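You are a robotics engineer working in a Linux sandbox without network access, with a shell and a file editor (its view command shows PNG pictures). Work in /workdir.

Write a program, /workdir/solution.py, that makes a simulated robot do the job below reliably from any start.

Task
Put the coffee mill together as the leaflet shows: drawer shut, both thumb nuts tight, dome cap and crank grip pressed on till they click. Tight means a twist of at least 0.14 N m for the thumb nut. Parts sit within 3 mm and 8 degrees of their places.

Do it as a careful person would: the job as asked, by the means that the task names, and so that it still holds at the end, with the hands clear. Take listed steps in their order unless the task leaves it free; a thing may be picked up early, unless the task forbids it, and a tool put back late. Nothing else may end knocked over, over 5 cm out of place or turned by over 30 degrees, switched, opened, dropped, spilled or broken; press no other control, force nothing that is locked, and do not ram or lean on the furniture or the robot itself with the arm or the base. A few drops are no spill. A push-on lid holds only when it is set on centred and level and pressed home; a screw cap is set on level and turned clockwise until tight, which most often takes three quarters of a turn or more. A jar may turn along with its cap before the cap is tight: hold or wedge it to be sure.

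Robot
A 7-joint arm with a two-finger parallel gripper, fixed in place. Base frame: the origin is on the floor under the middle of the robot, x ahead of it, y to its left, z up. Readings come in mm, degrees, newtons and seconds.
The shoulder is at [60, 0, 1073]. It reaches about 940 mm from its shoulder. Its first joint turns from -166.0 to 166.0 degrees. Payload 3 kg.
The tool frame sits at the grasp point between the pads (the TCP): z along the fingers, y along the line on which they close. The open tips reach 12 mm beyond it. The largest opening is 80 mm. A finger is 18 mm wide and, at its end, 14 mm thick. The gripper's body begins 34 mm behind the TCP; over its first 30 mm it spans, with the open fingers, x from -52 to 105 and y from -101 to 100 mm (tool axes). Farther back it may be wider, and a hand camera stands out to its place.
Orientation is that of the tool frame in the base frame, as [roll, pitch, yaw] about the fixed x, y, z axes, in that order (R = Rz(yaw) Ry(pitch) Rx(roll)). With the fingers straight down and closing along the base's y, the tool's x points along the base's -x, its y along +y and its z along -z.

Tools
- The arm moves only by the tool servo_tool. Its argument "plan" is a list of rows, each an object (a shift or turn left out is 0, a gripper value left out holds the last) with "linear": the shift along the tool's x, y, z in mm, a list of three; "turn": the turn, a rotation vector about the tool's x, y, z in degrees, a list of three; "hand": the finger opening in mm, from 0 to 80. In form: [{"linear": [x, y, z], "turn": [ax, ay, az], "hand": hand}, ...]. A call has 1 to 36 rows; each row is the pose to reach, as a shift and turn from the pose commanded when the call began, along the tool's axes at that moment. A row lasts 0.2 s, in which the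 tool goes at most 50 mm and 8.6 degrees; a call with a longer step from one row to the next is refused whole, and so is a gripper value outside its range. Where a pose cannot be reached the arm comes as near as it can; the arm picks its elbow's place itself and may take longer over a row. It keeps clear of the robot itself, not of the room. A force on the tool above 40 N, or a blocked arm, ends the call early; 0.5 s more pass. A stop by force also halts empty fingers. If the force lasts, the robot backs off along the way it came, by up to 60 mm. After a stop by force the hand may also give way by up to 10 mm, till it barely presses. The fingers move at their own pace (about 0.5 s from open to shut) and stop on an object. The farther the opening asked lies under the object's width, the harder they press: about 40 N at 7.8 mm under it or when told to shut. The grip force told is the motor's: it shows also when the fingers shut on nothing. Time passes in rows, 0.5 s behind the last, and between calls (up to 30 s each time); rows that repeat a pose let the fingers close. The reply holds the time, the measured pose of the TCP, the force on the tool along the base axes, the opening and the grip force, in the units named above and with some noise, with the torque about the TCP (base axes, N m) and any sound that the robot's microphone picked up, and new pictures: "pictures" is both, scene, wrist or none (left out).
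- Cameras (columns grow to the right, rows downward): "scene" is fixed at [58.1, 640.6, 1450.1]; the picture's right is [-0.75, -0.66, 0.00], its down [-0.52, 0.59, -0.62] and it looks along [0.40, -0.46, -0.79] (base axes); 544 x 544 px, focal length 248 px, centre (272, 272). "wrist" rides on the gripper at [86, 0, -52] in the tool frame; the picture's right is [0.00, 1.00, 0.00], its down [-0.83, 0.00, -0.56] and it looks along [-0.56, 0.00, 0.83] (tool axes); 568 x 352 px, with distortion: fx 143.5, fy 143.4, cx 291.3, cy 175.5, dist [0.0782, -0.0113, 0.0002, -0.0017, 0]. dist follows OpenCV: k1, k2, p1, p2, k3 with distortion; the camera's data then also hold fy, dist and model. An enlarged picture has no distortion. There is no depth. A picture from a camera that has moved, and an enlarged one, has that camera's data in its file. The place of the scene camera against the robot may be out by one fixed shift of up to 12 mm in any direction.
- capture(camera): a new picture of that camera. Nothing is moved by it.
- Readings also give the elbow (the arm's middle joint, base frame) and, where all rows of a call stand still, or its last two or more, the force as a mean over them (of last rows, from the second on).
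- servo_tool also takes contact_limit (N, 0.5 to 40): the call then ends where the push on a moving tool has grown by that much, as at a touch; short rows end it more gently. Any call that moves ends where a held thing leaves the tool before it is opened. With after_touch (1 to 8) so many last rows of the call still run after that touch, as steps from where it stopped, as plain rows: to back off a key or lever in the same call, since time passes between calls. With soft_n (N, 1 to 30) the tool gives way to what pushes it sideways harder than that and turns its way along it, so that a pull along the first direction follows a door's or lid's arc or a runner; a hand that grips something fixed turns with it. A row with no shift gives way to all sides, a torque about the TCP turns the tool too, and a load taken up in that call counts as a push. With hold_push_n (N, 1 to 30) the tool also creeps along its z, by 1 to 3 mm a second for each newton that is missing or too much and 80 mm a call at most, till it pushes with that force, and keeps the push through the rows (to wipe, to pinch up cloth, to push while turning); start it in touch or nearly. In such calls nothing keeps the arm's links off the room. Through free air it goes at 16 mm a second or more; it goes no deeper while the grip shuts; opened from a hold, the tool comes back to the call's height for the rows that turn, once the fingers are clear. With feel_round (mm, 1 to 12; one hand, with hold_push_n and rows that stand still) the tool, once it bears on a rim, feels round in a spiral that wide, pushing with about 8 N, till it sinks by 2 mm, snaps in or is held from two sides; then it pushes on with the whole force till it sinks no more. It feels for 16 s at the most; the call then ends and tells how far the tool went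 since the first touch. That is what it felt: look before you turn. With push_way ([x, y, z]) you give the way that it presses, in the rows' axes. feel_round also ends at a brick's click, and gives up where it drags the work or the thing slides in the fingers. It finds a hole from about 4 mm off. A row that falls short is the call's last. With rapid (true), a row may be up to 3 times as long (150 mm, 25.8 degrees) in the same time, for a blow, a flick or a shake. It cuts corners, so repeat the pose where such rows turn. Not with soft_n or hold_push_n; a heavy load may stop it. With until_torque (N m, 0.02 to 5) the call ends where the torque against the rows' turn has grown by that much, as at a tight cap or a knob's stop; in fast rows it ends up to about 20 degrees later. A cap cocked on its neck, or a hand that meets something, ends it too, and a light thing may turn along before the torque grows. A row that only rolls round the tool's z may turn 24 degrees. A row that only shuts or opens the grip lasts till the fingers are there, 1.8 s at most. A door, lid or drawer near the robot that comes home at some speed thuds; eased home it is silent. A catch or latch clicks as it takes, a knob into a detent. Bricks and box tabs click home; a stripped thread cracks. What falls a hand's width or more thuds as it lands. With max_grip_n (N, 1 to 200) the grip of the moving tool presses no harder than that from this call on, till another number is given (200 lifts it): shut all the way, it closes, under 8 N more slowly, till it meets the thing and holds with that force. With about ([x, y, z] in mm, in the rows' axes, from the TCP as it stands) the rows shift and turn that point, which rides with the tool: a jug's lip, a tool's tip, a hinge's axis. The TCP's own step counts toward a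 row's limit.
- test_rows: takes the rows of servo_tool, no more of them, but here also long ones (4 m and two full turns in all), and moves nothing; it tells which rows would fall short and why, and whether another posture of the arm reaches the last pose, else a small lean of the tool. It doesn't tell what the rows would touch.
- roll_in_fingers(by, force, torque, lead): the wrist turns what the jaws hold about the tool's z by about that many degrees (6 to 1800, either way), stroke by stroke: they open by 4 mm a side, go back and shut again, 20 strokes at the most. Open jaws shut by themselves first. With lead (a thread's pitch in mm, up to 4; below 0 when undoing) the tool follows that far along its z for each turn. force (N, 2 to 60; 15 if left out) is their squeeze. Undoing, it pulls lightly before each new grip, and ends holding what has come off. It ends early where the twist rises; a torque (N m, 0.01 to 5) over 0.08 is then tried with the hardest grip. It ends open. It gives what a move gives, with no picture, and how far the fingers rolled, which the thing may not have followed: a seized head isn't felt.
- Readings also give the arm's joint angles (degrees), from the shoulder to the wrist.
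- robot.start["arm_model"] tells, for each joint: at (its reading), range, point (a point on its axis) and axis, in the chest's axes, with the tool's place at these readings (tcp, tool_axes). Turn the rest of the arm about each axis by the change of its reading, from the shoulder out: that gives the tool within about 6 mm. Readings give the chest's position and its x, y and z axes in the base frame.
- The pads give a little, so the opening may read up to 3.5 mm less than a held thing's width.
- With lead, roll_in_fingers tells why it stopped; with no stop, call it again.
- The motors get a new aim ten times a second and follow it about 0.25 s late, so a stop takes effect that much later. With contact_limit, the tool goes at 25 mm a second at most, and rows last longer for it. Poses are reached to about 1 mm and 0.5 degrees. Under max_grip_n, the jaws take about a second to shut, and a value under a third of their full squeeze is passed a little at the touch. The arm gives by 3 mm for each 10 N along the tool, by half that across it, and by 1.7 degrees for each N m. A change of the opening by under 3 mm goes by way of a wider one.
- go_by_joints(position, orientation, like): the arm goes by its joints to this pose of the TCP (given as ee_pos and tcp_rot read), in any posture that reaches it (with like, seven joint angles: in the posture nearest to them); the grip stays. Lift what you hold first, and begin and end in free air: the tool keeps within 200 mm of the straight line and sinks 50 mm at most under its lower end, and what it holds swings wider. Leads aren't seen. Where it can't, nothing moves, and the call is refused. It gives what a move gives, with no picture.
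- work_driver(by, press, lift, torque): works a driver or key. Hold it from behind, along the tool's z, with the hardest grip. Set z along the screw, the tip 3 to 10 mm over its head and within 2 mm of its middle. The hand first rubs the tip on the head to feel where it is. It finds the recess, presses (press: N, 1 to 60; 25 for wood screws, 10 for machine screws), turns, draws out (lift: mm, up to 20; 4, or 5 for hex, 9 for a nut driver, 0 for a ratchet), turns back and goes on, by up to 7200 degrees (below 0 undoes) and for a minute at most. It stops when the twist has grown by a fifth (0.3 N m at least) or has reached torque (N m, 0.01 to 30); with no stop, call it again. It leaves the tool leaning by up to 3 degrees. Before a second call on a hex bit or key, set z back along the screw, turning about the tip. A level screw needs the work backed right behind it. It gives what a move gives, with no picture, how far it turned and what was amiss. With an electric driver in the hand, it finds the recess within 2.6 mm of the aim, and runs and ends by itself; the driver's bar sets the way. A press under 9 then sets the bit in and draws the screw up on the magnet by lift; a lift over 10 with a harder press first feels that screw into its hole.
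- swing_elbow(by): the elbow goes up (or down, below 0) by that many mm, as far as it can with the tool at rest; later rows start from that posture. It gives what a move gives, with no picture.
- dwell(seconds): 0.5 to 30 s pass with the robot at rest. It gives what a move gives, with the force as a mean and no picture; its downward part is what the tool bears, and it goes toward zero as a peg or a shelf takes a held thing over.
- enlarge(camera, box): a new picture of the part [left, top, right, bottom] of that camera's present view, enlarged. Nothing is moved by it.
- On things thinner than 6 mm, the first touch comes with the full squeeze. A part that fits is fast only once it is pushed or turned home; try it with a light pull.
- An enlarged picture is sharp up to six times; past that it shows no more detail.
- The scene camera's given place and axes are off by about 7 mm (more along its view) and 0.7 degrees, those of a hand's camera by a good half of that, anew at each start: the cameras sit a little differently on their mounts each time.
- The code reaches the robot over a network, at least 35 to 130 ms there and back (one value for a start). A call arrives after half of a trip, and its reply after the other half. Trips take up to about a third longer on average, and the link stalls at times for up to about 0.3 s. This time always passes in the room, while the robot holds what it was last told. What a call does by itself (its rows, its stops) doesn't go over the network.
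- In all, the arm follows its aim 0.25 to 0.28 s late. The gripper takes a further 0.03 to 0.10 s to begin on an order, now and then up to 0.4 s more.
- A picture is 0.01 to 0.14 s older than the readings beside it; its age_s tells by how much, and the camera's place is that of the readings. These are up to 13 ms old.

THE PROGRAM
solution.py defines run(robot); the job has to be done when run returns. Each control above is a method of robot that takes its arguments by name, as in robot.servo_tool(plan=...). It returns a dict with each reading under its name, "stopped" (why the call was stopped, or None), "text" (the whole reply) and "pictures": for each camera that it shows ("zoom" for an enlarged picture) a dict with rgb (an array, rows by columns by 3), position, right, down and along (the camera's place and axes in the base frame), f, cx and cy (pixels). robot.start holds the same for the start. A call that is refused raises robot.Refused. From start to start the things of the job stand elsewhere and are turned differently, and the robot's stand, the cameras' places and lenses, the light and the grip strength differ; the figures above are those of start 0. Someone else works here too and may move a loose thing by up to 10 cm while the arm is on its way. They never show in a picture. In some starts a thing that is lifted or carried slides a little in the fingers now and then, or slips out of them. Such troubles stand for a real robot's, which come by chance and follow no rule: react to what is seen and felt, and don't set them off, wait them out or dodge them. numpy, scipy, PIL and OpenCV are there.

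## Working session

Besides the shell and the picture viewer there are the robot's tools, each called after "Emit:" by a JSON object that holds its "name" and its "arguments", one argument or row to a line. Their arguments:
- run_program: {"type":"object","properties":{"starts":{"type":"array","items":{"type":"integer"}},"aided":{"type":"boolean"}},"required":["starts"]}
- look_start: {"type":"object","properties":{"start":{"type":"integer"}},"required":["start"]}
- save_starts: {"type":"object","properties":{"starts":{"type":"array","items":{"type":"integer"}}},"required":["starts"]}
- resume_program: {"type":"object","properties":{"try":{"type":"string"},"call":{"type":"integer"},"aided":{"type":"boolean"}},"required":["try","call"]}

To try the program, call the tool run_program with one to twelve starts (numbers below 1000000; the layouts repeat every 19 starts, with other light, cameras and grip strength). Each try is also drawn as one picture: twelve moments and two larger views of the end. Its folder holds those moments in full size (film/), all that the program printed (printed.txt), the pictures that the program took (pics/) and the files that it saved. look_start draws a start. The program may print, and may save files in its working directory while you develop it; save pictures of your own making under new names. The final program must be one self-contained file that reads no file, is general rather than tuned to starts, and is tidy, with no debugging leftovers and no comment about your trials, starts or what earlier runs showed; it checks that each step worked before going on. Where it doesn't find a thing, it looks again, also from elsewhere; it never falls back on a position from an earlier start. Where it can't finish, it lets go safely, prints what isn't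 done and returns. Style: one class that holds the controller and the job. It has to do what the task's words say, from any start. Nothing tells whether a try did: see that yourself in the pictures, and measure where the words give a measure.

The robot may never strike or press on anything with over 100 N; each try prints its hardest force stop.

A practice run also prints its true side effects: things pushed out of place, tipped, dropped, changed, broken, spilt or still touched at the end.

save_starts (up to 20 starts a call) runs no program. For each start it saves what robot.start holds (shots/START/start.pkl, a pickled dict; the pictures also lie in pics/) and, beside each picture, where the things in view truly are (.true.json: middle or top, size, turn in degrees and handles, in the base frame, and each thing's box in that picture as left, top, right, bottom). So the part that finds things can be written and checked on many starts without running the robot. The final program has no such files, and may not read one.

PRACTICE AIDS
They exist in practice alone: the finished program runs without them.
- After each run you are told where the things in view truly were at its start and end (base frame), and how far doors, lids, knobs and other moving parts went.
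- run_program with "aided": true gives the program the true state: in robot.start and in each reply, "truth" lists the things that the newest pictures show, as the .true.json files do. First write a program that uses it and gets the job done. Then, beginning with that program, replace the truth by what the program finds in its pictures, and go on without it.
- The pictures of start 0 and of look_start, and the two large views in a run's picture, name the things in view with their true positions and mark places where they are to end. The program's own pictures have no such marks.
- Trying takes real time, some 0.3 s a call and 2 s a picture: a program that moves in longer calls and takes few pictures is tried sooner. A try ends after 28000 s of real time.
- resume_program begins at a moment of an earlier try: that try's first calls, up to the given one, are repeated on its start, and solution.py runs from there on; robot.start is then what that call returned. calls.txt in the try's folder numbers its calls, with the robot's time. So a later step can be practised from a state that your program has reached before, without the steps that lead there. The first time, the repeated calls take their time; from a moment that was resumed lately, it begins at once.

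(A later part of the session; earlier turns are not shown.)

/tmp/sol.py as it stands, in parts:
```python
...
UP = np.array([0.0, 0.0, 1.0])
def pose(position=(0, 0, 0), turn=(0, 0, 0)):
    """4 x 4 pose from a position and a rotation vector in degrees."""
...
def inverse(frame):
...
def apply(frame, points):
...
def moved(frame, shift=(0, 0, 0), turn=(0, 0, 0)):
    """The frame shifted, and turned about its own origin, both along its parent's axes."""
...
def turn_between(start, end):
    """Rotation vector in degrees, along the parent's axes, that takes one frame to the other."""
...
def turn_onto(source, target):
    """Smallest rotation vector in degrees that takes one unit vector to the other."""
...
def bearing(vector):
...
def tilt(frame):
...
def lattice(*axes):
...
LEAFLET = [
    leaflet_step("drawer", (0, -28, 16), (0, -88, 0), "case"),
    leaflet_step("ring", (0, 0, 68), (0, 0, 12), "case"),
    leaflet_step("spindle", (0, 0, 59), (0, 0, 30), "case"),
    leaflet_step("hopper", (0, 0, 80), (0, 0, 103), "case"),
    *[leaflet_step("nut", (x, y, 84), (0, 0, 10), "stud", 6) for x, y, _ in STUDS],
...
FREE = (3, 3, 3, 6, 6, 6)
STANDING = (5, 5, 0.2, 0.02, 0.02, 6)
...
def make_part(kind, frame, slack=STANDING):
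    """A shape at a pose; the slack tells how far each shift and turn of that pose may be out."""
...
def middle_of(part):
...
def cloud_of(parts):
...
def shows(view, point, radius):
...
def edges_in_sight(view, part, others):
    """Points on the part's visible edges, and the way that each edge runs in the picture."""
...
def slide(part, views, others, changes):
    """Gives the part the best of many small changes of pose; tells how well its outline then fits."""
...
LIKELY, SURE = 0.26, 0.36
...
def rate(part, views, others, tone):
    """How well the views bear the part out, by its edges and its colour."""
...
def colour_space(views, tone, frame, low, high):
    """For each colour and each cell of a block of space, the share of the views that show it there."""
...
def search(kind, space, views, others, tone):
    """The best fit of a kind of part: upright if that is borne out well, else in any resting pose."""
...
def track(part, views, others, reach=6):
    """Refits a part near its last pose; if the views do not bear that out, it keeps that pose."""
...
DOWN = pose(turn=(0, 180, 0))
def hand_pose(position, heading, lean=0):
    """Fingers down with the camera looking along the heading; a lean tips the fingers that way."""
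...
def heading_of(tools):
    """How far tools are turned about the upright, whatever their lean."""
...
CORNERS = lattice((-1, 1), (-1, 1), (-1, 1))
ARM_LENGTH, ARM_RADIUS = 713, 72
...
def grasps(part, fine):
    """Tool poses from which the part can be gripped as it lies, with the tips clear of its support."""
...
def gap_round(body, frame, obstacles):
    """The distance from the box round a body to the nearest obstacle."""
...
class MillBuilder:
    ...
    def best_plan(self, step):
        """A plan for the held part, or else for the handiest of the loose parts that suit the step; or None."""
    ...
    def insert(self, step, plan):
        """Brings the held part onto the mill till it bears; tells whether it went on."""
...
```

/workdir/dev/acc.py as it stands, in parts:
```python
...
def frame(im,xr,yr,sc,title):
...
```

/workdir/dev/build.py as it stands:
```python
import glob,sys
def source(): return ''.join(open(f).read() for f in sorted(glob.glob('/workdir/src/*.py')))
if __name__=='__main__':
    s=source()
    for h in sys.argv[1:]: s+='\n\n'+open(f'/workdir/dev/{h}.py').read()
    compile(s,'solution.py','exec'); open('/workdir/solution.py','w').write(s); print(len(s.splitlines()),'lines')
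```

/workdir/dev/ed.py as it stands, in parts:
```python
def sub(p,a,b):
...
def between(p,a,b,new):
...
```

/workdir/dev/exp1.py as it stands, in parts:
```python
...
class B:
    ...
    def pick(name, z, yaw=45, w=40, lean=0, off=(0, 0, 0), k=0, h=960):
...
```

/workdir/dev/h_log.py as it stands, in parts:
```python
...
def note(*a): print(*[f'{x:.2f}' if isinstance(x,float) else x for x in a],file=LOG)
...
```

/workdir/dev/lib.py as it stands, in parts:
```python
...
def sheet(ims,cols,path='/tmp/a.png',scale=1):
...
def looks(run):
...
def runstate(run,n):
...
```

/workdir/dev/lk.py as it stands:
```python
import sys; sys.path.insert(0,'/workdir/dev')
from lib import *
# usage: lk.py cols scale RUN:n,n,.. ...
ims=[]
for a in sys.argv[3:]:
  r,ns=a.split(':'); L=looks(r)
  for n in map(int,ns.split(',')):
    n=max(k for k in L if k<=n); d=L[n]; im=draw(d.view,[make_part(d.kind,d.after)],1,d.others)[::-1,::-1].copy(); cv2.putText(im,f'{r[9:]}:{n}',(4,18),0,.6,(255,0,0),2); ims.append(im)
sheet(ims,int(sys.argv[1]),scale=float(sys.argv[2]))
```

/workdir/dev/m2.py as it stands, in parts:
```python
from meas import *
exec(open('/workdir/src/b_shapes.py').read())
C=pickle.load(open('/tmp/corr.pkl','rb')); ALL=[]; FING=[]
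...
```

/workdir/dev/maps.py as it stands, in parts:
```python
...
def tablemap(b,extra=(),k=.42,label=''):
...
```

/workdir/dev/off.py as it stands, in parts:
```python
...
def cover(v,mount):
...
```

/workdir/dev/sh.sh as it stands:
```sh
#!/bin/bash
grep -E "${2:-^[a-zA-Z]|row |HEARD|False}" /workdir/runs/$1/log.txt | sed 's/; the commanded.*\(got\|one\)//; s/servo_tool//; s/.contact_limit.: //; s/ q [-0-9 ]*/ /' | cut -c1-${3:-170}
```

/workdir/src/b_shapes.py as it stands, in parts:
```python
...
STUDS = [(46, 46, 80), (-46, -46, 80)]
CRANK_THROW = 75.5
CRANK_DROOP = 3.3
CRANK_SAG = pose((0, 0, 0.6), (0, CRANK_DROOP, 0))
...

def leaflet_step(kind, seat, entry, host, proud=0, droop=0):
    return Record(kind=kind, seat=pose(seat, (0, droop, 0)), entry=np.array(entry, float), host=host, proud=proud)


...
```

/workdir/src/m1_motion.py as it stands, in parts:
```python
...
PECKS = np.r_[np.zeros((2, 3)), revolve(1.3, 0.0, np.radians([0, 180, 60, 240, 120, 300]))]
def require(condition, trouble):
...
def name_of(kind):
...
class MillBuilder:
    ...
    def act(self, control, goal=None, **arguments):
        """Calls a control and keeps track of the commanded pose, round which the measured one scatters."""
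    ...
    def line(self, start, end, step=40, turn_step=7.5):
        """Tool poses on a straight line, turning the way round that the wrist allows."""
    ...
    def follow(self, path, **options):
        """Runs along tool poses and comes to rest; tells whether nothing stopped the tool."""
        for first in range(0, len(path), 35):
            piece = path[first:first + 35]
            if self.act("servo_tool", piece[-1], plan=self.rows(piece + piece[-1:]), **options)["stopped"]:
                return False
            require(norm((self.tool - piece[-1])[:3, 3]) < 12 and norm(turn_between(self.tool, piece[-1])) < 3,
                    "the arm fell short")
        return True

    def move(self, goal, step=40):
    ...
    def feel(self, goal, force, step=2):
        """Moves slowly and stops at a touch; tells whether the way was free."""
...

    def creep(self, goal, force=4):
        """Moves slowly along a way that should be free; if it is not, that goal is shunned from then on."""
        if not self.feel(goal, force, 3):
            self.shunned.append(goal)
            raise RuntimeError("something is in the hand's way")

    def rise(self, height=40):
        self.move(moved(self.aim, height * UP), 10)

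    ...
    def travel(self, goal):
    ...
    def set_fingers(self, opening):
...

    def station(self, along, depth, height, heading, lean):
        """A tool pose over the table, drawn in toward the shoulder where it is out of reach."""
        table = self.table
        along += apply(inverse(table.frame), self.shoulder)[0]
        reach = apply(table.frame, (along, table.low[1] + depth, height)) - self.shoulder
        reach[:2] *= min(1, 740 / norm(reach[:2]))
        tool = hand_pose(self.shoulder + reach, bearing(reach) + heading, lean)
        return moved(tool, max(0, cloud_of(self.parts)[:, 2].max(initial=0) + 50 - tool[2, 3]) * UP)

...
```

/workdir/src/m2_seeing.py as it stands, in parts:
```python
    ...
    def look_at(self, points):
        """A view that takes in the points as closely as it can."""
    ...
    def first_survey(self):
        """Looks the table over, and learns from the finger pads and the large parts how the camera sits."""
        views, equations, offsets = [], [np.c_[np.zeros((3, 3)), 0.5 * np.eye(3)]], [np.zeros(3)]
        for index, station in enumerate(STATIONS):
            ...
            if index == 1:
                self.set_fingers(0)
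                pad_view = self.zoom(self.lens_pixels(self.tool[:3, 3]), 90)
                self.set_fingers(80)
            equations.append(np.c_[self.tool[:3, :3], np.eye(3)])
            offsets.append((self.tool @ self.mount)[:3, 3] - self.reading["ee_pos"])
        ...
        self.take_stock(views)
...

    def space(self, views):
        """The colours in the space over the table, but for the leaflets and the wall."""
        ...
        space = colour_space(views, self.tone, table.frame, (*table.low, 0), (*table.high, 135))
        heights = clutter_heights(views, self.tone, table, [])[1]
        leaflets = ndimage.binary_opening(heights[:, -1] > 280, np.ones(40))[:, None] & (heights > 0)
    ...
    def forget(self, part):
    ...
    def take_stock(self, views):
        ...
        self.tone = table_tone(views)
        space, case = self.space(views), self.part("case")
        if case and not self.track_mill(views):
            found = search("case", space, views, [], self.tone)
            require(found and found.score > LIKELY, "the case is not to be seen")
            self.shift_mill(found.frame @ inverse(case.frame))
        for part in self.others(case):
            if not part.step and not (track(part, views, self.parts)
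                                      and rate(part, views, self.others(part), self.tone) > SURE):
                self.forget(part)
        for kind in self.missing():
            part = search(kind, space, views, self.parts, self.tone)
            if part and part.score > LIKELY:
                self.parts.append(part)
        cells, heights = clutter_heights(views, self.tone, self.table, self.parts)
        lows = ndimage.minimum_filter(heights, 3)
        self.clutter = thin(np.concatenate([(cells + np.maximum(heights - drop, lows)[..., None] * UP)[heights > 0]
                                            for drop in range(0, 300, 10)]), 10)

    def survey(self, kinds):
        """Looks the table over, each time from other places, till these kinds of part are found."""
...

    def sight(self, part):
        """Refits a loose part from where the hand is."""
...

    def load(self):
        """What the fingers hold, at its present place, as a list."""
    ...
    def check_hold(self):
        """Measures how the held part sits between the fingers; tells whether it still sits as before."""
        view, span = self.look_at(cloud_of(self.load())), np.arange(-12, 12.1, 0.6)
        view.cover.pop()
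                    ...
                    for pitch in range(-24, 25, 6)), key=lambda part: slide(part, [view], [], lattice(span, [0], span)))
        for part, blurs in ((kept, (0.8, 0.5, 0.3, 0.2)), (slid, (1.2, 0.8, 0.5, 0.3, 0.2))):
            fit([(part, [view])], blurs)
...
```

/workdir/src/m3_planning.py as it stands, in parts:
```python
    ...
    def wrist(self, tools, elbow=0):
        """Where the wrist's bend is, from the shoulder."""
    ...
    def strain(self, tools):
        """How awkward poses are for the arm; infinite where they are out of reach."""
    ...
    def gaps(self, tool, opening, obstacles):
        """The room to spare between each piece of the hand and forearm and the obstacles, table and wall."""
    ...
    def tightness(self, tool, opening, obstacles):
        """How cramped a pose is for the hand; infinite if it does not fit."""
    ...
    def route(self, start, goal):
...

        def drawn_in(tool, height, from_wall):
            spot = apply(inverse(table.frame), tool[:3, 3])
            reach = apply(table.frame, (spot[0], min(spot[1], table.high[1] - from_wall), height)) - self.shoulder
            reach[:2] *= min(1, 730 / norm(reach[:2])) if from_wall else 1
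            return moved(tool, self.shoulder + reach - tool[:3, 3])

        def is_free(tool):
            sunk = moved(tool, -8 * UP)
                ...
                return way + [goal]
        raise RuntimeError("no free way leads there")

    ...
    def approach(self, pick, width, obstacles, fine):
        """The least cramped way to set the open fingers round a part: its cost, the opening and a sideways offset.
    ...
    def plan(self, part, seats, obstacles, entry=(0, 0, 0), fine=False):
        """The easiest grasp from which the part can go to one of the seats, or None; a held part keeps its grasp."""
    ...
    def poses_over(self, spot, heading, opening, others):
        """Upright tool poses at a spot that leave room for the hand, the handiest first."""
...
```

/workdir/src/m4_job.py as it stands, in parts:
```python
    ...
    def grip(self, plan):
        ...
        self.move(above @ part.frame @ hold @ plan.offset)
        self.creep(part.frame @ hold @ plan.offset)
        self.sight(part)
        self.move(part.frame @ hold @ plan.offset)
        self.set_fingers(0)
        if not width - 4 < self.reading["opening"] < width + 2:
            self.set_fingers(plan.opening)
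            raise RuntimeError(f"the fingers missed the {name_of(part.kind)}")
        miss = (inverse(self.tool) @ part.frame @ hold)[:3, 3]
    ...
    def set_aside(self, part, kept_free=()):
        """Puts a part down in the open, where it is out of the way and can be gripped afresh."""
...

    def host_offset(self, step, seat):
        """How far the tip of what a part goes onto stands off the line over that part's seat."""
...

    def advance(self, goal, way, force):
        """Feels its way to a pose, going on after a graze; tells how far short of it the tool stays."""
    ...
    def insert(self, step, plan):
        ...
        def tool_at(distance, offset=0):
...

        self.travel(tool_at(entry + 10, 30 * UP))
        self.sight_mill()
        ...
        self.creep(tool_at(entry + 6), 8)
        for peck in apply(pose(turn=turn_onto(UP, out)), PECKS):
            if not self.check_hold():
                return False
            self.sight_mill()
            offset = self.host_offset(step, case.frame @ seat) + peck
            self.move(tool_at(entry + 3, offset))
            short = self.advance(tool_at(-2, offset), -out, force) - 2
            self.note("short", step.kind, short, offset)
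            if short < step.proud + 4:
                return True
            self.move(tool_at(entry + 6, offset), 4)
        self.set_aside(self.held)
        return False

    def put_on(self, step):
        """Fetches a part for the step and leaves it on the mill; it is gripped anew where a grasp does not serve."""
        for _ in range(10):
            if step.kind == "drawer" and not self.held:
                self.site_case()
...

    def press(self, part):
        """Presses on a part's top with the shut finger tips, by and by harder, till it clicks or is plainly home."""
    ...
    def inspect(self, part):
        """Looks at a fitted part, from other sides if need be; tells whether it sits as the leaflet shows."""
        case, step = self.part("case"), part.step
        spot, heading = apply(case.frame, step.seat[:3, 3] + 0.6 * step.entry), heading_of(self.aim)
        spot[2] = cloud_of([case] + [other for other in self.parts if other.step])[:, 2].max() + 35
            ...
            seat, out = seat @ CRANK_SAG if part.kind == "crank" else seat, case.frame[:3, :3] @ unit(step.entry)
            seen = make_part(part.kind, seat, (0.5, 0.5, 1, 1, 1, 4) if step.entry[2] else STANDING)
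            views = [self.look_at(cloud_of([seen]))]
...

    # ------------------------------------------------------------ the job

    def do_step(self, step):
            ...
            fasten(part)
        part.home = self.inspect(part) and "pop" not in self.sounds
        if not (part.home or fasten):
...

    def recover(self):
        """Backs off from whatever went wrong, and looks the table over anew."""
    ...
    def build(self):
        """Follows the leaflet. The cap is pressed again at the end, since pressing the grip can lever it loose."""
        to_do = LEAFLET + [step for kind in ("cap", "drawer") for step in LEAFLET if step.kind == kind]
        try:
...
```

```bash
cd /workdir && cat > dev/holds.py <<'EOF'
import sys,glob,re,collections
num=lambda l:[float(x) for x in re.findall(r'-?\d+\.?\d*(?:e[-+]\d+)?',l)]
D=collections.defaultdict(list)
for d in sorted(glob.glob(f'/workdir/runs/{sys.argv[1]}_start*')):
    for l in open(d+'/log.txt'):
        w=l.split()
        if w and w[0]=='hold':
            n=num(l); D[w[2]].append(n[1])
            if max(map(abs,n[2:5]))>1 or max(map(abs,n[5:8]))>1.5: print(d.split('start')[1],re.sub(' +',' ',l.strip())[:130])
for k,v in D.items(): print(k,min(v),sorted(v)[len(v)//2],max(v))
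EOF
python3 dev/holds.py 026; grep -h -E "hold [0-9]+ crank|inspect crank" runs/026_start*/log.txt | tr -s ' ' | cut -c1-130; grep -n "TROUBLE" runs/026_start8/log.txt | head -3; grep -B16 -m1 "TROUBLE.*cap" runs/026_start8/log.txt | sed 's/servo_tool//; s/ q [-0-9 ]*/ /' | cut -c1-140
```

```text
0 hold 421 nut 0.81 [-1.97 0.14 0.34] [-0.1 -0.81 -0. ] true-est [ 1.87 -0.58 0.24] tilt 0 0.81
1 hold 331 nut 0.67 [-2.84 -0.07 1.16] [ 0.1 -0.94 0. ] true-est [-2.78 -0.12 0.11] tilt 0 0.85
1 hold 891 cap 0.67 [ 1.73 -0.02 -2.16] [ 0.13 -2.39 -0.06] true-est [-0.2 -0.03 -1.38] tilt 0 2.29
1 hold 963 grip 0.66 [-1.42 -0.12 0.04] [ 0.26 -0.29 0. ] true-est [ 0.1 -0.07 -0.2 ] tilt 0 0.49
12 hold 116 drawer 0.61 [-2.06 -0.11 1.82] [ 0.17 -3.6 -0.02] true-est [ 0.08 -1.07 -1.64] tilt 3 3.62
12 hold 777 wheel 0.80 [0.38 0.04 1.7 ] [ 0. 0.01 -0. ] true-est [ 0.66 -0.59 -1.18] tilt 1 0.40
12 hold 856 cap 0.59 [ 0.9 0.04 -1.23] [ 0.01 -2.98 0. ] true-est [ 0.38 -0.52 -1.92] tilt 0 3.08
12 hold 961 grip 0.61 [-2.05 0.38 0.55] [-0.64 -0.72 0.06] true-est [-1.05 -1.49 -1.16] tilt 1 0.96
2 hold 211 ring 0.78 [ 0.12 -0.04 1.78] [ 0.07 0.12 -0. ] true-est [-0.6 0.31 -0.19] tilt 0 0.44
2 hold 336 hopper 0.74 [ 1.65 -0.08 2.32] [-0.12 3.38 0.25] true-est [-0.89 -0.03 -0.2 ] tilt 4 3.51
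6 hold 93 drawer 0.61 [-1.13 -0.36 -0.16] [ 0.14 -0.22 -0.12] true-est [-0.12 0.85 -0.4 ] tilt 0 0.26
6 hold 310 nut 0.75 [-1.25 -0.23 -0.08] [ 0.18 -1.19 0. ] true-est [ 0.31 -0.67 -0.71] tilt 0 1.20
8 hold 218 nut 0.68 [-2.2 0.08 0.82] [ 0.06 -0.99 0. ] true-est [ 0.83 -1.87 0.95] tilt 0 0.90
8 hold 1216 crank 0.41 [ 1.1 -0.02 -0.34] [ 0.58 -5.92 -0.23] true-est [-3.9 -4.12 2.66] tilt 1 6.06
drawer 0.5 0.59 0.65
ring 0.6 0.79 0.86
spindle 0.42 0.5 0.63
hopper 0.66 0.74 0.81
nut 0.56 0.65 0.81
sleeve 0.68 0.72 0.74
wheel 0.69 0.79 0.82
crank 0.34 0.54 0.56
cap 0.36 0.59 0.67
grip 0.61 0.64 0.67
 hold 857 crank 0.52 [-0.03 0.17 -0.03] [-0.29 0.01 0.47] true-est [-0.72 -0.94 -1.1 ] tilt 0 0.29
 hold 861 crank 0.56 [0.03 0.04 0.04] [ 0.09 0.01 -0.07] true-est [-0.33 -0.63 -0.54] tilt 0 0.13
 hold 863 crank 0.54 [ 0.01 -0.04 0.04] [0.07 0.01 0.07] true-est [-0.82 -0.29 -0.35] tilt 0 0.08
 hold 870 crank 0.56 [0.02 0. 0.03] [0.04 0.01 0. ] true-est [-0.14 -0.39 -1.06] tilt 0 0.12
inspect crank True 0.60 [ 0.07 0.32 -0.42] [-0.46 0.01 0.25]
 hold 824 crank 0.53 [-0.17 0.3 -0.06] [ 0.23 -0. -0.48] true-est [ 0.34 -0.94 -0.21] tilt 0 0.34
 hold 828 crank 0.54 [-0.09 0.01 -0.05] [ 0.18 -0.01 -0.06] true-est [-0.75 -0.23 -0.16] tilt 1 0.13
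 hold 830 crank 0.55 [-0.03 -0.13 -0.05] [ 0.21 -0. 0.05] true-est [-0.57 -0.59 -0.59] tilt 1 0.17
inspect crank True 0.53 [ 0.28 -0.33 0.73] [ 0.05 0.13 -0.28]
 hold 1216 crank 0.41 [ 1.1 -0.02 -0.34] [ 0.58 -5.92 -0.23] true-est [-3.9 -4.12 2.66] tilt 1 6.06
 hold 1220 crank 0.34 [ 0.07 -0.15 0.05] [ 0.11 0. -0.15] true-est [-2.77 5.86 3.24] tilt 7 0.58
 hold 1222 crank 0.34 [-0. -0. 0.01] [ 0.02 0. -0.02] true-est [-2.65 5.76 2.96] tilt 7 0.25
inspect crank False 0.24 [0. 0. 0.5] [0. 0. 0.]
inspect crank False 0.23 [ 0. -0. -0.] [0. 0. 0.]
inspect crank True 0.30 [ 0.1 0.61 -0.89] [ 0.13 -0.66 -1.48]
1209:TROUBLE 1096 wheel RuntimeError("something is in the hand's way") creep < grip < pick_up < put_on
1339:TROUBLE 1250 cap RuntimeError('the fingers missed the dome cap') grip < pick_up < put_on
1368:TROUBLE 1321 cap RuntimeError('the hand cannot get at the dome cap') plan_aside < set_aside < put_on
inspect crank False 0.23 [ 0. -0. -0.] [0. 0. 0.]
  1238  12  1512.90 [390.8, 271.8, 957.5] F [-0.1, -0.1, 0.1] M -0.01 o 79.70 
   track 1239 hopper 1 True 0.71 [ 0.38 -0.33 -0.01] [ 0.   -0.   -0.05]
   track 1240 crank 1 True 0.30 [ 0.21 -0.58  0.11] [ 0.13 -0.66 -1.48]
inspect crank True 0.30 [ 0.1   0.61 -0.89] [ 0.13 -0.66 -1.48]
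STATE 1240 cap
  1241  3  1528.90 [390.8, 271.8, 957.5] F [0.2, 1.1, -0.1] M 0.01 o 79.70 
  1242  12  1531.90 [501.9, 564.8, 957.7] F [-0.9, 0.2, 0.5] M 0.00 o 79.70 
  1243  6  1533.70 [502.8, 564.8, 798.0] F [1.4, 0.4, 0.4] M -0.01 o 79.70 
   track 1244 cap 1 True 0.60 [0.3  0.75 0.03] [-0. -0.  0.]
  1245  2  1534.80 [500.5, 564.8, 798.7] F [-0.9, -0.6, 0.4] M -0.02 o 79.70 
  1246  15 {'contact_limit': 4} 1538.40 [500.3, 565.5, 758.8] F [-0.4, 0.0, -0.5] M 0.02 o 79.70 
   track 1247 cap 1 True 0.48 [2.19 0.73 0.01] [-0.   -0.   -0.01]
  1248  2  1539.50 [503.2, 567.2, 758.8] F [0.5, 0.2, -0.5] M 0.01 o 79.70 
  1249  3  1541.10 [502.9, 567.3, 759.2] F [1.1, 0.3, 1.1] M -0.02 o 0.00 
  1250  3  1542.70 [502.9, 567.2, 758.9] F [-0.1, -0.9, 1.5] M 0.00 o 79.80 
TROUBLE 1250 cap RuntimeError('the fingers missed the dome cap') grip < pick_up < put_on
```

```bash
cd /workdir && export OMP_NUM_THREADS=1 OPENBLAS_NUM_THREADS=1 && python3 dev/lk.py 3 0.75 026_start8:1212,1216,1220,1244,1247 026_start1:891; grep -E "hold [0-9]+ (cap|nut)" runs/026_start{1,12}/log.txt | tr -s ' ' | cut -c15-150; python3 - <<'EOF'
import sys; sys.path.insert(0,'/workdir/dev')
from lib import *
L=looks('026_start8')
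for n in (1244,1247): print(n,middle_of(make_part('cap',L[n].after)),[(t['centre'],t['tilt']) for t in L[n].truth if t['name']=='dome cap'])
b=runstate('026_start8',1240); p=b.best_plan(LEAFLET[9]); print(p.pick[:3,3],heading_of(p.pick),tilt(p.pick@DOWN),p.offset[:3,3],p.cost); 
for q in b.parts:
    if not q.step: print(q.kind,apply(inverse(b.table.frame),q.frame[:3,3]),bearing((inverse(b.table.frame)@q.frame)[:3,0]))
print(b.table.high,bearing(b.table.frame[:3,0]))
import maps; sheet([cv2.imread('/tmp/a.png')[...,::-1],maps.tablemap(b,k=1)],1)
EOF
```

```text
1/log.txt: hold 331 nut 0.67 [-2.84 -0.07 1.16] [ 0.1 -0.94 0. ] true-est [-2.78 -0.12 0.11] tilt 0 0.85
1/log.txt: hold 336 nut 0.67 [ 0.02 -0. 0.01] [ 0.02 -0. 0. ] true-est [-2.4 0.74 -0.11] tilt 1 0.30
1/log.txt: hold 338 nut 0.61 [0.01 0.03 0. ] [ 0.03 -0. 0. ] true-est [-2.21 0.32 -0.23] tilt 1 0.29
1/log.txt: hold 534 nut 0.71 [-0. 0.02 -0. ] [ 0.06 -0. -0. ] true-est [-0.46 -0.37 -0.61] tilt 0 0.20
1/log.txt: hold 538 nut 0.69 [-0.02 0.01 -0.01] [ 0. -0. -0.] true-est [-0.45 0.39 -1.3 ] tilt 0 0.19
1/log.txt: hold 540 nut 0.60 [-0. 0.01 -0. ] [-0.01 -0. -0. ] true-est [-0.34 0.51 -1.29] tilt 0 0.12
1/log.txt: hold 891 cap 0.67 [ 1.73 -0.02 -2.16] [ 0.13 -2.39 -0.06] true-est [-0.2 -0.03 -1.38] tilt 0 2.29
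1/log.txt: hold 895 cap 0.62 [-0.02 0.05 -0.01] [ 0.01 0. -0.01] true-est [-1.06 -0.48 -1.59] tilt 2 0.12
1/log.txt: hold 897 cap 0.53 [-0.01 -0.04 -0. ] [ 0.02 0. -0.02] true-est [-0.75 0.3 -1.46] tilt 2 0.15
1/log.txt: hold 904 cap 0.55 [-0. -0.08 -0. ] [ 0.02 0. -0.04] true-est [-0.56 0.61 -1.21] tilt 2 0.13
1/log.txt: hold 911 cap 0.56 [-0.01 -0.05 -0. ] [ 0.03 0. -0.04] true-est [-0.11 0.52 -1.38] tilt 2 0.38
1/log.txt: hold 918 cap 0.60 [0. 0.09 0. ] [-0.03 -0. 0.04] true-est [-0.99 0.44 -1.43] tilt 2 0.25
12/log.txt: hold 248 nut 0.65 [-0.03 0.04 -0.01] [ 0.08 -0. -0. ] true-est [ 0.86 -0.54 -1.22] tilt 0 0.30
12/log.txt: hold 253 nut 0.76 [-0.02 -0.02 -0.01] [ 0.04 -0. -0. ] true-est [ 0.22 -1.18 -1.41] tilt 0 0.23
12/log.txt: hold 255 nut 0.74 [-0.01 -0. -0. ] [ 0.01 -0. -0. ] true-est [ 0.83 -0.78 -0.51] tilt 0 0.22
12/log.txt: hold 452 nut 0.60 [-0.12 0.02 -0.04] [ 0.02 0. -0.02] true-est [-1.01 -0.85 -0.39] tilt 0 0.03
12/log.txt: hold 457 nut 0.74 [0.02 0.04 0.01] [ 0.02 -0. -0.02] true-est [ 0.56 -1.69 -1.22] tilt 0 0.20
12/log.txt: hold 459 nut 0.64 [ 0.02 -0.01 0.01] [-0.02 -0. 0.01] true-est [ 1.17 -1.18 -0.41] tilt 0 0.10
12/log.txt: hold 852 cap 0.36 [0.01 0.1 0. ] [ 0. -0. 0.] true-est [ 1.59 -0.85 -0.7 ] tilt 0 0.32
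12/log.txt: hold 856 cap 0.59 [ 0.9 0.04 -1.23] [ 0.01 -2.98 0. ] true-est [ 0.38 -0.52 -1.92] tilt 0 3.08
12/log.txt: hold 860 cap 0.57 [ 0. -0.05 0. ] [ 0.01 -0. 0. ] true-est [ 0.09 -0.07 -1.59] tilt 3 0.22
12/log.txt: hold 862 cap 0.59 [ 0.01 -0.01 0.01] [ 0. -0. -0.] true-est [-0.22 -0.26 -1.8 ] tilt 3 0.22
1244 [496.36 592.93 748.68] [([497.0, 592.0, 748.0], 0)]
1247 [498.54 593.65 748.69] [([497.0, 592.0, 748.0], 0)]
[492.27 590.9  758.1 ] 18.594163746887386 18.00007618168905 [  0.  -27.1   0. ] 12.598287846229123
case [ 84.54 467.85  -0.09] -105.48740661514485
block [-107.15  696.58   -0.18] 0.7257128551235423
grip [-107.62  541.45   -0.1 ] -179.67236592664366
cap [-67.97 769.5   -0.08] 179.70298942598325
[458.21 844.29] -45.00000000000001
```

View /tmp/a.png

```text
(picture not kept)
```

```bash
cd /workdir && export OMP_NUM_THREADS=1 OPENBLAS_NUM_THREADS=1 && python3 dev/st.py 026 inspect | cut -c1-260; grep -h END runs/026_start{1,12}/log.txt | cut -c1-700; cat dev/pl.py; git status 2>/dev/null | head -3
```

```text
inspect drawer 0:.53/0.7/0.1/0 1:.57/0.5/0.1/0 1:.52/1.4/0/0 2:.52/0.4/0/0 3:.56/0.6/0.1/0 6:.54/0.8/0.1/0 8:.59/0.9/0.1/0 12:.54/0.7/0.1/0 12:.51/1.5/0.1/0
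inspect ring 0:.85/0.3/0.4/0 1:.88/0.6/-0.1/0 2:.79/0.4/0.9/0 3:.88/0.8/0.2/0 6:.89/0.4/0.1/0 8:.88/0.8/0.5/0 12:.84/0.8/0.1/0
inspect spindle 0:.57/0.8/1.3/1 1:.63/1.3/0.3/1 2:.55/0.2/0.1/0 3:.61/0.6/0.8/0 6:.50/1.1/1.3/1 8:.53/1.2/1.6/1 12:.53/0.3/1.1/0
inspect hopper 0:.73/0.8/0.1/0 1:.75/0.3/0.1/0 2:.72/0.2/0.5/0 3:.76/0.5/-0.3/0 6:.71/0.7/0.6/0 8:.76/0.3/-0.2/0 12:.73/0.4/-0.2/0
inspect nut 0:.78/1.0/0/0 1:.76/0.7/0.1/0 1:.74/0.9/0/1 2:.70/1.0/0.7/1 3:.71/0.3/-0.5/0 8:.74/1.0/-0.1/0 8:.16/0/-2.0/0 8:.73/0.4/-1.6/1 12:.69/1.1/-0.1/0 12:.69/1.1/0/0
inspect sleeve 1:.85/0.5/0.1/0 8:.86/0.5/-0.3/0 12:.86/0.1/0.2/0
inspect wheel 1:.74/0.5/1.3/0 8:.78/0.3/0.7/0 12:.73/0.3/0.8/0
inspect crank 1:.60/0.3/-0.4/1 8:.24/0/0.5/0 8:.23/0/0/0 8:.30/0.6/-0.9/2 12:.53/0.4/0.7/0
inspect cap 1:.72/0.2/1.9/0 1:.67/1.0/0.3/0 12:.70/0.1/2.3/0 12:.64/1.3/1.9/1
inspect grip 1:.65/1.1/-1.5/1 12:.60/0.8/-1.8/0
END [('case', [518.0, 353.0, 787.0], -92.0, 0), ('ring', [518.0, 353.0, 818.0], -100.0, 0), ('spindle', [519.0, 352.0, 861.0], -52.0, 1), ('hopper', [518.0, 352.0, 849.0], -92.0, 0), ('sleeve', [519.0, 352.0, 884.0], 154.0, 2), ('wheel', [519.0, 351.0, 895.0], -74.0, 4), ('crank', [518.0, 313.0, 907.0], -91.0, 4), ('drawer', [491.0, 354.0, 774.0], -92.0, 0), ('nut', [474.0, 400.0, 833.0], 8.0, 0), ('nut', [563.0, 305.0, 833.0], 119.0, 0), ('cap', [519.0, 351.0, 924.0], -1.0, 1), ('grip', [518.0, 275.0, 920.0], -9.0, 4), ('block', [453.0, 534.0, 747.0], -39.0, 0)]
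END [('case', [464.0, 284.0, 787.0], 137.0, 0), ('ring', [465.0, 284.0, 818.0], 53.0, 0), ('spindle', [464.0, 285.0, 861.0], -72.0, 1), ('hopper', [464.0, 285.0, 849.0], -43.0, 0), ('wheel', [463.0, 286.0, 895.0], -155.0, 5), ('crank', [436.0, 312.0, 906.0], 136.0, 5), ('drawer', [483.0, 304.0, 774.0], 137.0, 0), ('nut', [529.0, 287.0, 833.0], -17.0, 0), ('nut', [399.0, 282.0, 833.0], -29.0, 0), ('cap', [463.0, 286.0, 925.0], -88.0, 1), ('grip', [408.0, 339.0, 919.0], 55.0, 5), ('block', [386.0, 502.0, 747.0], -57.0, 0)]
import sys; sys.path.insert(0,'/workdir/dev')
from off import *
for s in map(int,sys.argv[1:]):
    b=stored(s); t0=time.time(); case=b.part('case'); plan=b.plan_site(); t1=time.time()
    site=plan.seat if plan else case.frame
    out=[f'{s} move {norm((site-case.frame)[:3,3]):.0f} turn {turn_between(case.frame,site)[2]:.0f} r {norm(site[:2,3]-b.shoulder[:2]):.0f} lift {(plan.way[0]-site)[2,3] if plan else 0:.0f} t {t1-t0:.0f}',*(['ASIDE:'+p.kind for p in plan.in_the_way] if plan else []),'|']
    for p in plan.in_the_way if plan else []: p.frame=b.plan_aside(p,[make_part('case',f) for f in plan.way[::8]]+[make_part('drawer',site@pose((0,-130,0)))]).seat
    mill,loose=[make_part('case',site)],b.others(case)
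    for step in LEAFLET:
        part=next((p for p in loose if p.kind==step.kind),None); loose=[p for p in loose if p is not part]
        pl=part and b.plan_step(step,part,site,mill+loose)
        if not pl: t0=time.time(); pl=b.plan_step(step,part,site,mill+loose,True); out.append(f'FINE{time.time()-t0:.0f}s'+(f'(off {pl.offset[1,3]:.0f} st {norm(b.wrist(pl.pick@pl.offset)):.0f})' if pl else ''))
        out.append(step.kind[:3]+(f' {pl.cost:.0f}/{tilt(pl.place@DOWN):.0f}' if pl else ' NONE'))
        if step.kind=='nut': out.append(f'[{5*len(b.nut_stroke(step,site,b.obstacles(mill+loose)))-5}]')
        mill.append(make_part(step.kind,site@step.seat))
    print(*out,flush=True)
```

```bash
cd /workdir && export OMP_NUM_THREADS=1 OPENBLAS_NUM_THREADS=1 && cp -r src /tmp/src_026 && cat > /tmp/e.py <<'EOF'
import sys; sys.path.insert(0,'/workdir/dev')
from ed import *
# leaflet
between('src/b_shapes.py','def leaflet_step',None,'''def leaflet_step(kind, seat, entry, proud=0, droop=0):
    return Record(kind=kind, seat=pose(seat, (0, droop, 0)), entry=np.array(entry, float), proud=proud)


# In the case's frame: where a part sits, how far from there it first meets the mill, and how far till it is fastened.
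LEAFLET = [
    leaflet_step("drawer", (0, -28, 16), (0, -88, 0)),
    leaflet_step("ring", (0, 0, 68), (0, 0, 12)),
    leaflet_step("spindle", (0, 0, 59.3), (0, 0, 30)),
    leaflet_step("hopper", (0, 0, 80), (0, 0, 103)),
    *[leaflet_step("nut", (x, y, 84), (0, 0, 10), 6) for x, y, _ in STUDS],
    leaflet_step("sleeve", (0, 0, 138), (0, 0, 45)),
    leaflet_step("wheel", (0, 0, 150.3), (0, 0, 33)),
    leaflet_step("crank", (0, 0, 159), (0, 0, 24)),
    leaflet_step("cap", (0, 0, 176), (0, 0, 7), 1.7),
    leaflet_step("grip", (CRANK_THROW + 0.3, 0, 159.8), (0.8, 0, 15), 0, CRANK_DROOP),
]


''')
# motion
between('src/m1_motion.py','    def creep','    def rise','''    def creep(self, goal, force=4):
        """Moves slowly along a way that should be free; if it is not, that goal is shunned from then on."""
        if not self.feel(goal, force, 3) and norm((self.tool - goal)[:3, 3]) > 2.5:
            self.shunned.append(goal)
            raise RuntimeError("something is in the hand's way")

''')
# route
sub('src/m3_planning.py','def drawn_in(tool, height, from_wall):','def drawn_in(tool, height, from_wall=0, radius=1000):')
sub('src/m3_planning.py','reach[:2] *= min(1, 730 / norm(reach[:2])) if from_wall else 1','reach[:2] *= min(1, radius / norm(reach[:2]))')
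between('src/m3_planning.py','        def is_free','        raise RuntimeError("no free way','''        def is_free(tool, room):
            sunk = moved(tool, -8 * UP)
            return (norm(self.wrist(tool)) < ARM_LENGTH
                    and self.gaps(sunk, self.reading["opening"], obstacles).min() > room
                    and (not self.held or gap_round(self.held.body, sunk @ self.in_hand, obstacles) > 5))

        lowest = max(start[2, 3], goal[2, 3]) - table.frame[2, 3]
        for room, rise, limits in product((5, -1), range(0, 260, 25), ((), (170, 730), (240, 640), (330, 500))):
            height = max(lowest, 0 if self.held or room < 0 else 170) + rise
            way = [drawn_in(start, height), drawn_in(start, height, *limits),
                   drawn_in(goal, height, *limits), drawn_in(goal, height)]
            if all(is_free(tool, room) for ends in zip(way, way[1:]) for tool in self.line(*ends, 12, 6)):
                return way + [goal]
''')
# seeing
between('src/m2_seeing.py','    def space','        heights = clutter','''    def space(self, views, level=0):
        """The colours in the space over the table, but for the leaflets and the wall."""
        table = self.table
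        space = colour_space(views, self.tone, table.frame, (*table.low, level), (*table.high, level + 135))
''')
between('src/m2_seeing.py','        space, case = self.space(views)','        for kind in self.missing','''        space, case = self.space(views), self.part("case")
        if case and not self.track_mill(views):
            self.find_mill(views)
        for part in self.others(case):
            if not part.step:
                gone = not (track(part, views, self.parts) and rate(part, views, self.others(part), self.tone) > SURE)
                if gone:
                    self.forget(part)
''')
sub('src/m2_seeing.py','''            if not part.step:
                gone = not (track(part, views, self.parts) and rate(part, views, self.others(part), self.tone) > SURE)
                if gone:
                    self.forget(part)
''','''            if not part.step and not (track(part, views, self.parts)
                                      and rate(part, views, self.others(part), self.tone) > SURE):
                self.forget(part)
''')
sub('src/m2_seeing.py','''                self.parts.append(part)
        cells''','''                self.parts.append(part)
        for part in self.others(case):
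            stray = part.step and not part.home and search(part.kind, space, views, self.parts, self.tone)
            if stray and stray.score > SURE:
                self.forget(part)
                self.parts.append(stray)
        cells''')
between('src/m2_seeing.py','    def sight(self','    def load','''    def sight(self, part, tolerance=0):
        """Refits a loose part from where the hand is; a change within the tolerance is not taken up."""
        view, others, before = self.look_at(cloud_of([part])), self.others(part), part.frame
        if len(edges_in_sight(view, part, others)[0]) > 0.3 * len(edges_in_sight(view, part, [])[0]):
            require(track(part, [view], others), f"the {name_of(part.kind)} is not where it was")
        if norm((part.frame - before)[:3, 3]) < tolerance:
            part.frame = before

    def sight_mill(self):
        require(self.track_mill(), "the mill is not where it was")

    def mill_mark(self):
        """The part by which the mill's place is best told."""
        return self.part("hopper", fitted=True) or self.part("case")

    def shift_mill(self, frame):
        """Takes the case and all that is fitted to it to where its mark is seen."""
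        change = frame @ inverse(self.mill_mark().frame)
        spot = self.mill_mark().frame[:3, 3]
        change = pose((*frame[:2, 3], spot[2]), bearing(change[:3, 0]) * UP) @ pose(-spot)
        for part in self.parts:
            if part.step or part.kind == "case":
                part.frame = change @ part.frame

    def track_mill(self, views=None):
        """Follows the mill's small moves; False if it is plainly not about where it was."""
        mark = self.mill_mark()
        views, others = views or [self.look_at(cloud_of([mark]))], self.others(mark)
        if sum(len(edges_in_sight(view, mark, others)[0]) for view in views) < 60:
            return True
        seen = make_part(mark.kind, mark.frame, (5, 5, 0.1, 0.02, 0.02, 3))
        found = track(seen, views, others) and seen.score > SURE * (mark.kind == "hopper")
        if found:
            self.shift_mill(seen.frame)
        return found

    def find_mill(self, views):
        """Searches the table for a mill that has been moved."""
        mark = self.mill_mark()
        found = search(mark.kind, self.space(views, (mark.frame - self.table.frame)[2, 3]), views, [], self.tone)
        require(found and found.score > LIKELY and tilt(found.frame) < 8, "the mill is not to be seen")
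        half_turned = mark.kind == "hopper" and found.frame[:3, 0] @ mark.frame[:3, 0] < 0
        self.shift_mill(moved(found.frame, turn=180 * half_turned * UP))

''')
between('src/m2_seeing.py','        view, span = self.look_at(cloud_of(self.load()))','        for part, blurs in','''        kind, span = self.held.kind, np.arange(-12, 12.1, 0.6)
        spins = [pose(turn=yaw * UP) for yaw in (range(-15, 16, 3) if kind in ("crank", "hopper") else [0])]
        view = self.look_at(cloud_of([make_part(kind, self.tool @ self.in_hand @ spin) for spin in spins]))
        view.cover.pop()
        for thing in [view, *view.cover]:
            thing.frame = inverse(self.tool) @ thing.frame
        kept = make_part(kind, self.in_hand, (0.1, 0.5, 0.05, 0.5, 0.05, 1))
        slid = max((make_part(kind, pose(turn=(0, pitch, 0)) @ self.in_hand @ spin,
                              FREE if len(spins) > 1 else (2, 0.5, 2, 1, 8, 1))
                    for pitch, spin in product(range(-24, 25, 4), spins)),
                   key=lambda part: slide(part, [view], [], lattice(span, [0], span)))
''')
# job
between('src/m4_job.py','        self.creep(part.frame @ hold @ plan.offset)','        self.set_fingers(0)','''        self.creep(part.frame @ hold @ plan.offset)
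        if plan.offset[1, 3]:
            self.act("servo_tool", self.aim, plan=[dict(hand=opening) for opening in range(76, int(width) + 2, -4)])
            part.frame = part.frame @ hold @ plan.offset @ inverse(hold)
        self.sight(part, 3)
        self.move(part.frame @ hold)
''')
between('src/m4_job.py','    def host_offset','    def advance','''    def pin_offset(self, step):
        """How far the tip of the crank's pin stands off the line over the grip's seat."""
        crank, spot = self.part("crank", fitted=True), apply(self.part("case").frame, step.seat[:3, 3] + step.entry)
        seen = make_part("crank", crank.frame, (1, 1, 0.05, 0.1, 0.1, 3))
        track(seen, [self.look_at(spot + 25 * CORNERS)], self.others(crank), 3)
        return (apply(seen.frame, (CRANK_THROW, 0, seen.body.high[2])) - spot) * (1, 1, 0)

''')
between('src/m4_job.py','        self.travel(tool_at(entry + 10, 30 * UP))','        self.set_aside(self.held)\n        return False','''        for peck in apply(pose(turn=turn_onto(UP, out)), PECKS):
            self.travel(tool_at(entry + 10, 30 * UP))
            self.sight_mill()
            if not self.check_hold():
                return False
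            self.creep(tool_at(entry + 6), 8)
            if not self.check_hold():
                return False
            if step.kind != "drawer":
                self.sight_mill()
            offset = peck + (self.pin_offset(step) if step.kind == "grip" else 0)
            self.move(tool_at(entry + 3, offset))
            short = self.advance(tool_at(-2, offset), -out, force) - 2
            self.note("short", step.kind, short, offset)
            if short - step.proud < min(4, 0.35 * (entry - step.proud)):
                return True
            self.move(tool_at(entry + 6, offset), 4)
''')
sub('src/m4_job.py','''    def press(self''','''    def point(self, crank):
        """Swings the crank to the side that the leaflet shows, by nearly shutting the fingers astride its arm."""
        seat, obstacles = self.part("case").frame @ crank.step.seat @ CRANK_SAG, self.obstacles(self.others(crank))
        tools = [hand_pose(apply(seat, (36, 0, 11)), bearing(seat[:3, 0]) + turn) for turn in (0, 180)]
        costs = [self.strain(tool) + self.tightness(tool, 60, obstacles) for tool in tools]
        require(min(costs) < np.inf, "there is no room to swing the crank")
        self.set_fingers(60)
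        self.travel(moved(tools[np.argmin(costs)], 50 * UP))
        self.creep(tools[np.argmin(costs)], 2)
        self.ease_fingers(14)
        self.set_fingers(30)
        self.rise(50)

    def press(self''')
sub('src/m4_job.py','''self.act("servo_tool", self.aim, plan=[dict(hand=opening) for opening in range(76, int(width) + 2, -4)])''','self.ease_fingers(width + 2)')
sub('src/m1_motion.py','''    def station(''','''    def ease_fingers(self, opening):
        """Narrows the opening in small steps, so as to push what is in the way and not to strike it."""
        openings = np.arange(opening, self.reading["opening"] - 3, 4)[::-1]
        self.act("servo_tool", self.aim, plan=[dict(hand=float(opening)) for opening in openings for _ in range(2)])

    def station(''')
between('src/m4_job.py','            seen = make_part(part.kind, seat, (0.5','    # ------------------------------------------------------------ the job','''            guesses = [make_part(part.kind, moved(seat, turn=yaw * UP), (0.5, 0.5, 1, 1, 1, 4) if out[2] else STANDING)
                       for yaw in (range(-21, 22, 3) if part.kind == "crank" else [0])]
            views, others = [self.look_at(cloud_of(guesses))], self.others(part)
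            seen = max(guesses, key=lambda guess: slide(guess, views, others, np.arange(-2, 25, 0.5)[:, None] * out))
            track(seen, views, others, 1)
            shift, turn = (seen.frame - seat)[:3, 3], turn_between(seat, seen.frame)
            self.note("inspect", step.kind, seen.score, case.frame[:3, :3].T @ shift, turn)
            if seen.score > SURE:
                placed = norm(shift) < 2.5 and norm(turn[:2]) < 5
                part.frame = moved(seat, turn=turn * UP) if placed else seen.frame
                verdict = "home" if placed and abs(turn[2]) < 4 else "turned" if placed else "proud"
                if placed:
                    break
        return verdict

''')
sub('src/m4_job.py','''from other sides if need be; tells whether it sits as the leaflet shows."""
        case, step = self.part("case"), part.step
''','''from other sides if need be: it is home, turned, proud of its seat or unseen."""
        case, step, verdict = self.part("case"), part.step, "unseen"
''')
sub('src/m4_job.py','(0.5, 0.5, 1, 1, 1, 4) if out[2] else STANDING)','slack)')
sub('src/m4_job.py','''        self.set_fingers(80)
        for tool in self.poses_over(spot, heading if''','''        slack = (0.5, 0.5, 1, 1, 1, 4) if step.entry[2] else STANDING
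        self.set_fingers(80)
        for tool in self.poses_over(spot, heading if''')
between('src/m4_job.py','        part.home = self.inspect','    def recover','''        verdict = self.inspect(part)
        if verdict == "turned" and part.kind == "crank":
            self.point(part)
            verdict = self.inspect(part)
        if verdict == "proud" and not fasten:
            part.step = None
        part.home = verdict == "home" and "pop" not in self.sounds
        require(part.home, f"the {name_of(part.kind)} does not sit as it should")

''')
sub('src/m4_job.py','for kind in ("cap", "drawer")','for kind in ("crank", "cap", "drawer")')
sub('dev/build.py',"    for h in sys.argv[1:]","    if not sys.argv[1:]: s=''.join(l for l in s.splitlines(True) if 'self.note(' not in l)\n    for h in sys.argv[1:]")
EOF
python3 /tmp/e.py && python3 dev/build.py && grep -n "sounds" src/*.py; cat > /tmp/t.py <<'EOF'
import sys; sys.path.insert(0,'/workdir/dev')
from lib import *
b=runstate('026_start8',1240); p=b.best_plan(LEAFLET[9]); cap=b.part('cap'); print(apply(inverse(p.pick),cap.frame[:3,3]+5*UP),p.cost)
ob=b.obstacles(b.parts); G=grasps(cap,True); G=G[b.strain(G)<np.inf]; out=[]
for g in G:
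    c=b.approach(g,18.8,ob,True)
    if c[0]<np.inf: out.append((round(c[0]+b.strain(g),1),c[1],round(c[2]),round(heading_of(g)),round(tilt(g@DOWN)),apply(inverse(g),cap.frame[:3,3]+5*UP).round(1)))
print(len(G),len(out))
for o in sorted(out,key=lambda o:o[0])[:25]: print(*o)
EOF
python3 /tmp/t.py
```

```text
1737 lines
src/m1_motion.py:41:        self.sounds = ""
src/m1_motion.py:57:        self.sounds += str(self.reading.get("heard", ""))
src/m4_job.py:23:        self.held, self.in_hand, self.sounds = part, pose(miss * (1, 0, 1)) @ inverse(hold), ""
src/m4_job.py:201:            self.note("push", (self.tool - tool)[2, 3] + 4, self.reading["mean force"][2] - rest, self.sounds)
src/m4_job.py:202:            if "snap" in self.sounds or self.reading["mean force"][2] - rest > PRESS_FORCE:
src/m4_job.py:204:        self.sounds = ""
src/m4_job.py:253:        part.home = verdict == "home" and "pop" not in self.sounds
[ 0.17  0.   13.46] 12.590190403978657
4480 81
10.9 80 -27 19 18 [ 0.2  0.  13.5]
11.5 80 -27 14 18 [ 0.2  0.  13.5]
11.5 80 -27 19 18 [-0.6  0.  11.1]
11.7 80 -27 19 18 [ 4.   0.  12.2]
11.8 80 -27 14 18 [ 4.   0.  12.2]
11.8 80 -27 19 18 [3.2 0.  9.8]
12.0 80 -27 19 12 [-1.4  0.  12.8]
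12.2 80 -27 14 18 [3.2 0.  9.8]
12.5 80 27 -166 30 [-6.8 -0.  11.8]
12.6 80 -27 14 18 [-0.6  0.  11.1]
12.7 80 -27 19 12 [-1.9  0.  10.3]
12.9 80 27 -166 30 [-5.6 -0.   9.6]
13.0 80 27 -161 30 [-3.4 -0.  13.8]
13.1 80 27 -166 30 [-3.4 -0.  13.8]
13.3 80 27 -166 36 [-8.1 -0.  11.2]
13.5 80 27 -161 36 [-8.1 -0.  11.2]
13.6 80 27 -161 30 [-6.8 -0.  11.8]
13.6 80 27 -161 30 [-2.1 -0.  11.6]
13.7 80 -27 14 24 [ 5.4  0.  12.2]
13.7 80 -27 14 18 [ 7.8  0.  11. ]
13.9 80 -27 19 24 [ 1.8  0.  13.8]
14.0 80 27 -166 36 [-11.3  -0.    8.8]
14.0 80 27 -161 30 [-5.6 -0.   9.6]
14.1 80 27 -171 36 [-11.3  -0.    8.8]
14.1 80 27 -166 30 [-9.  -0.   7.6]
```

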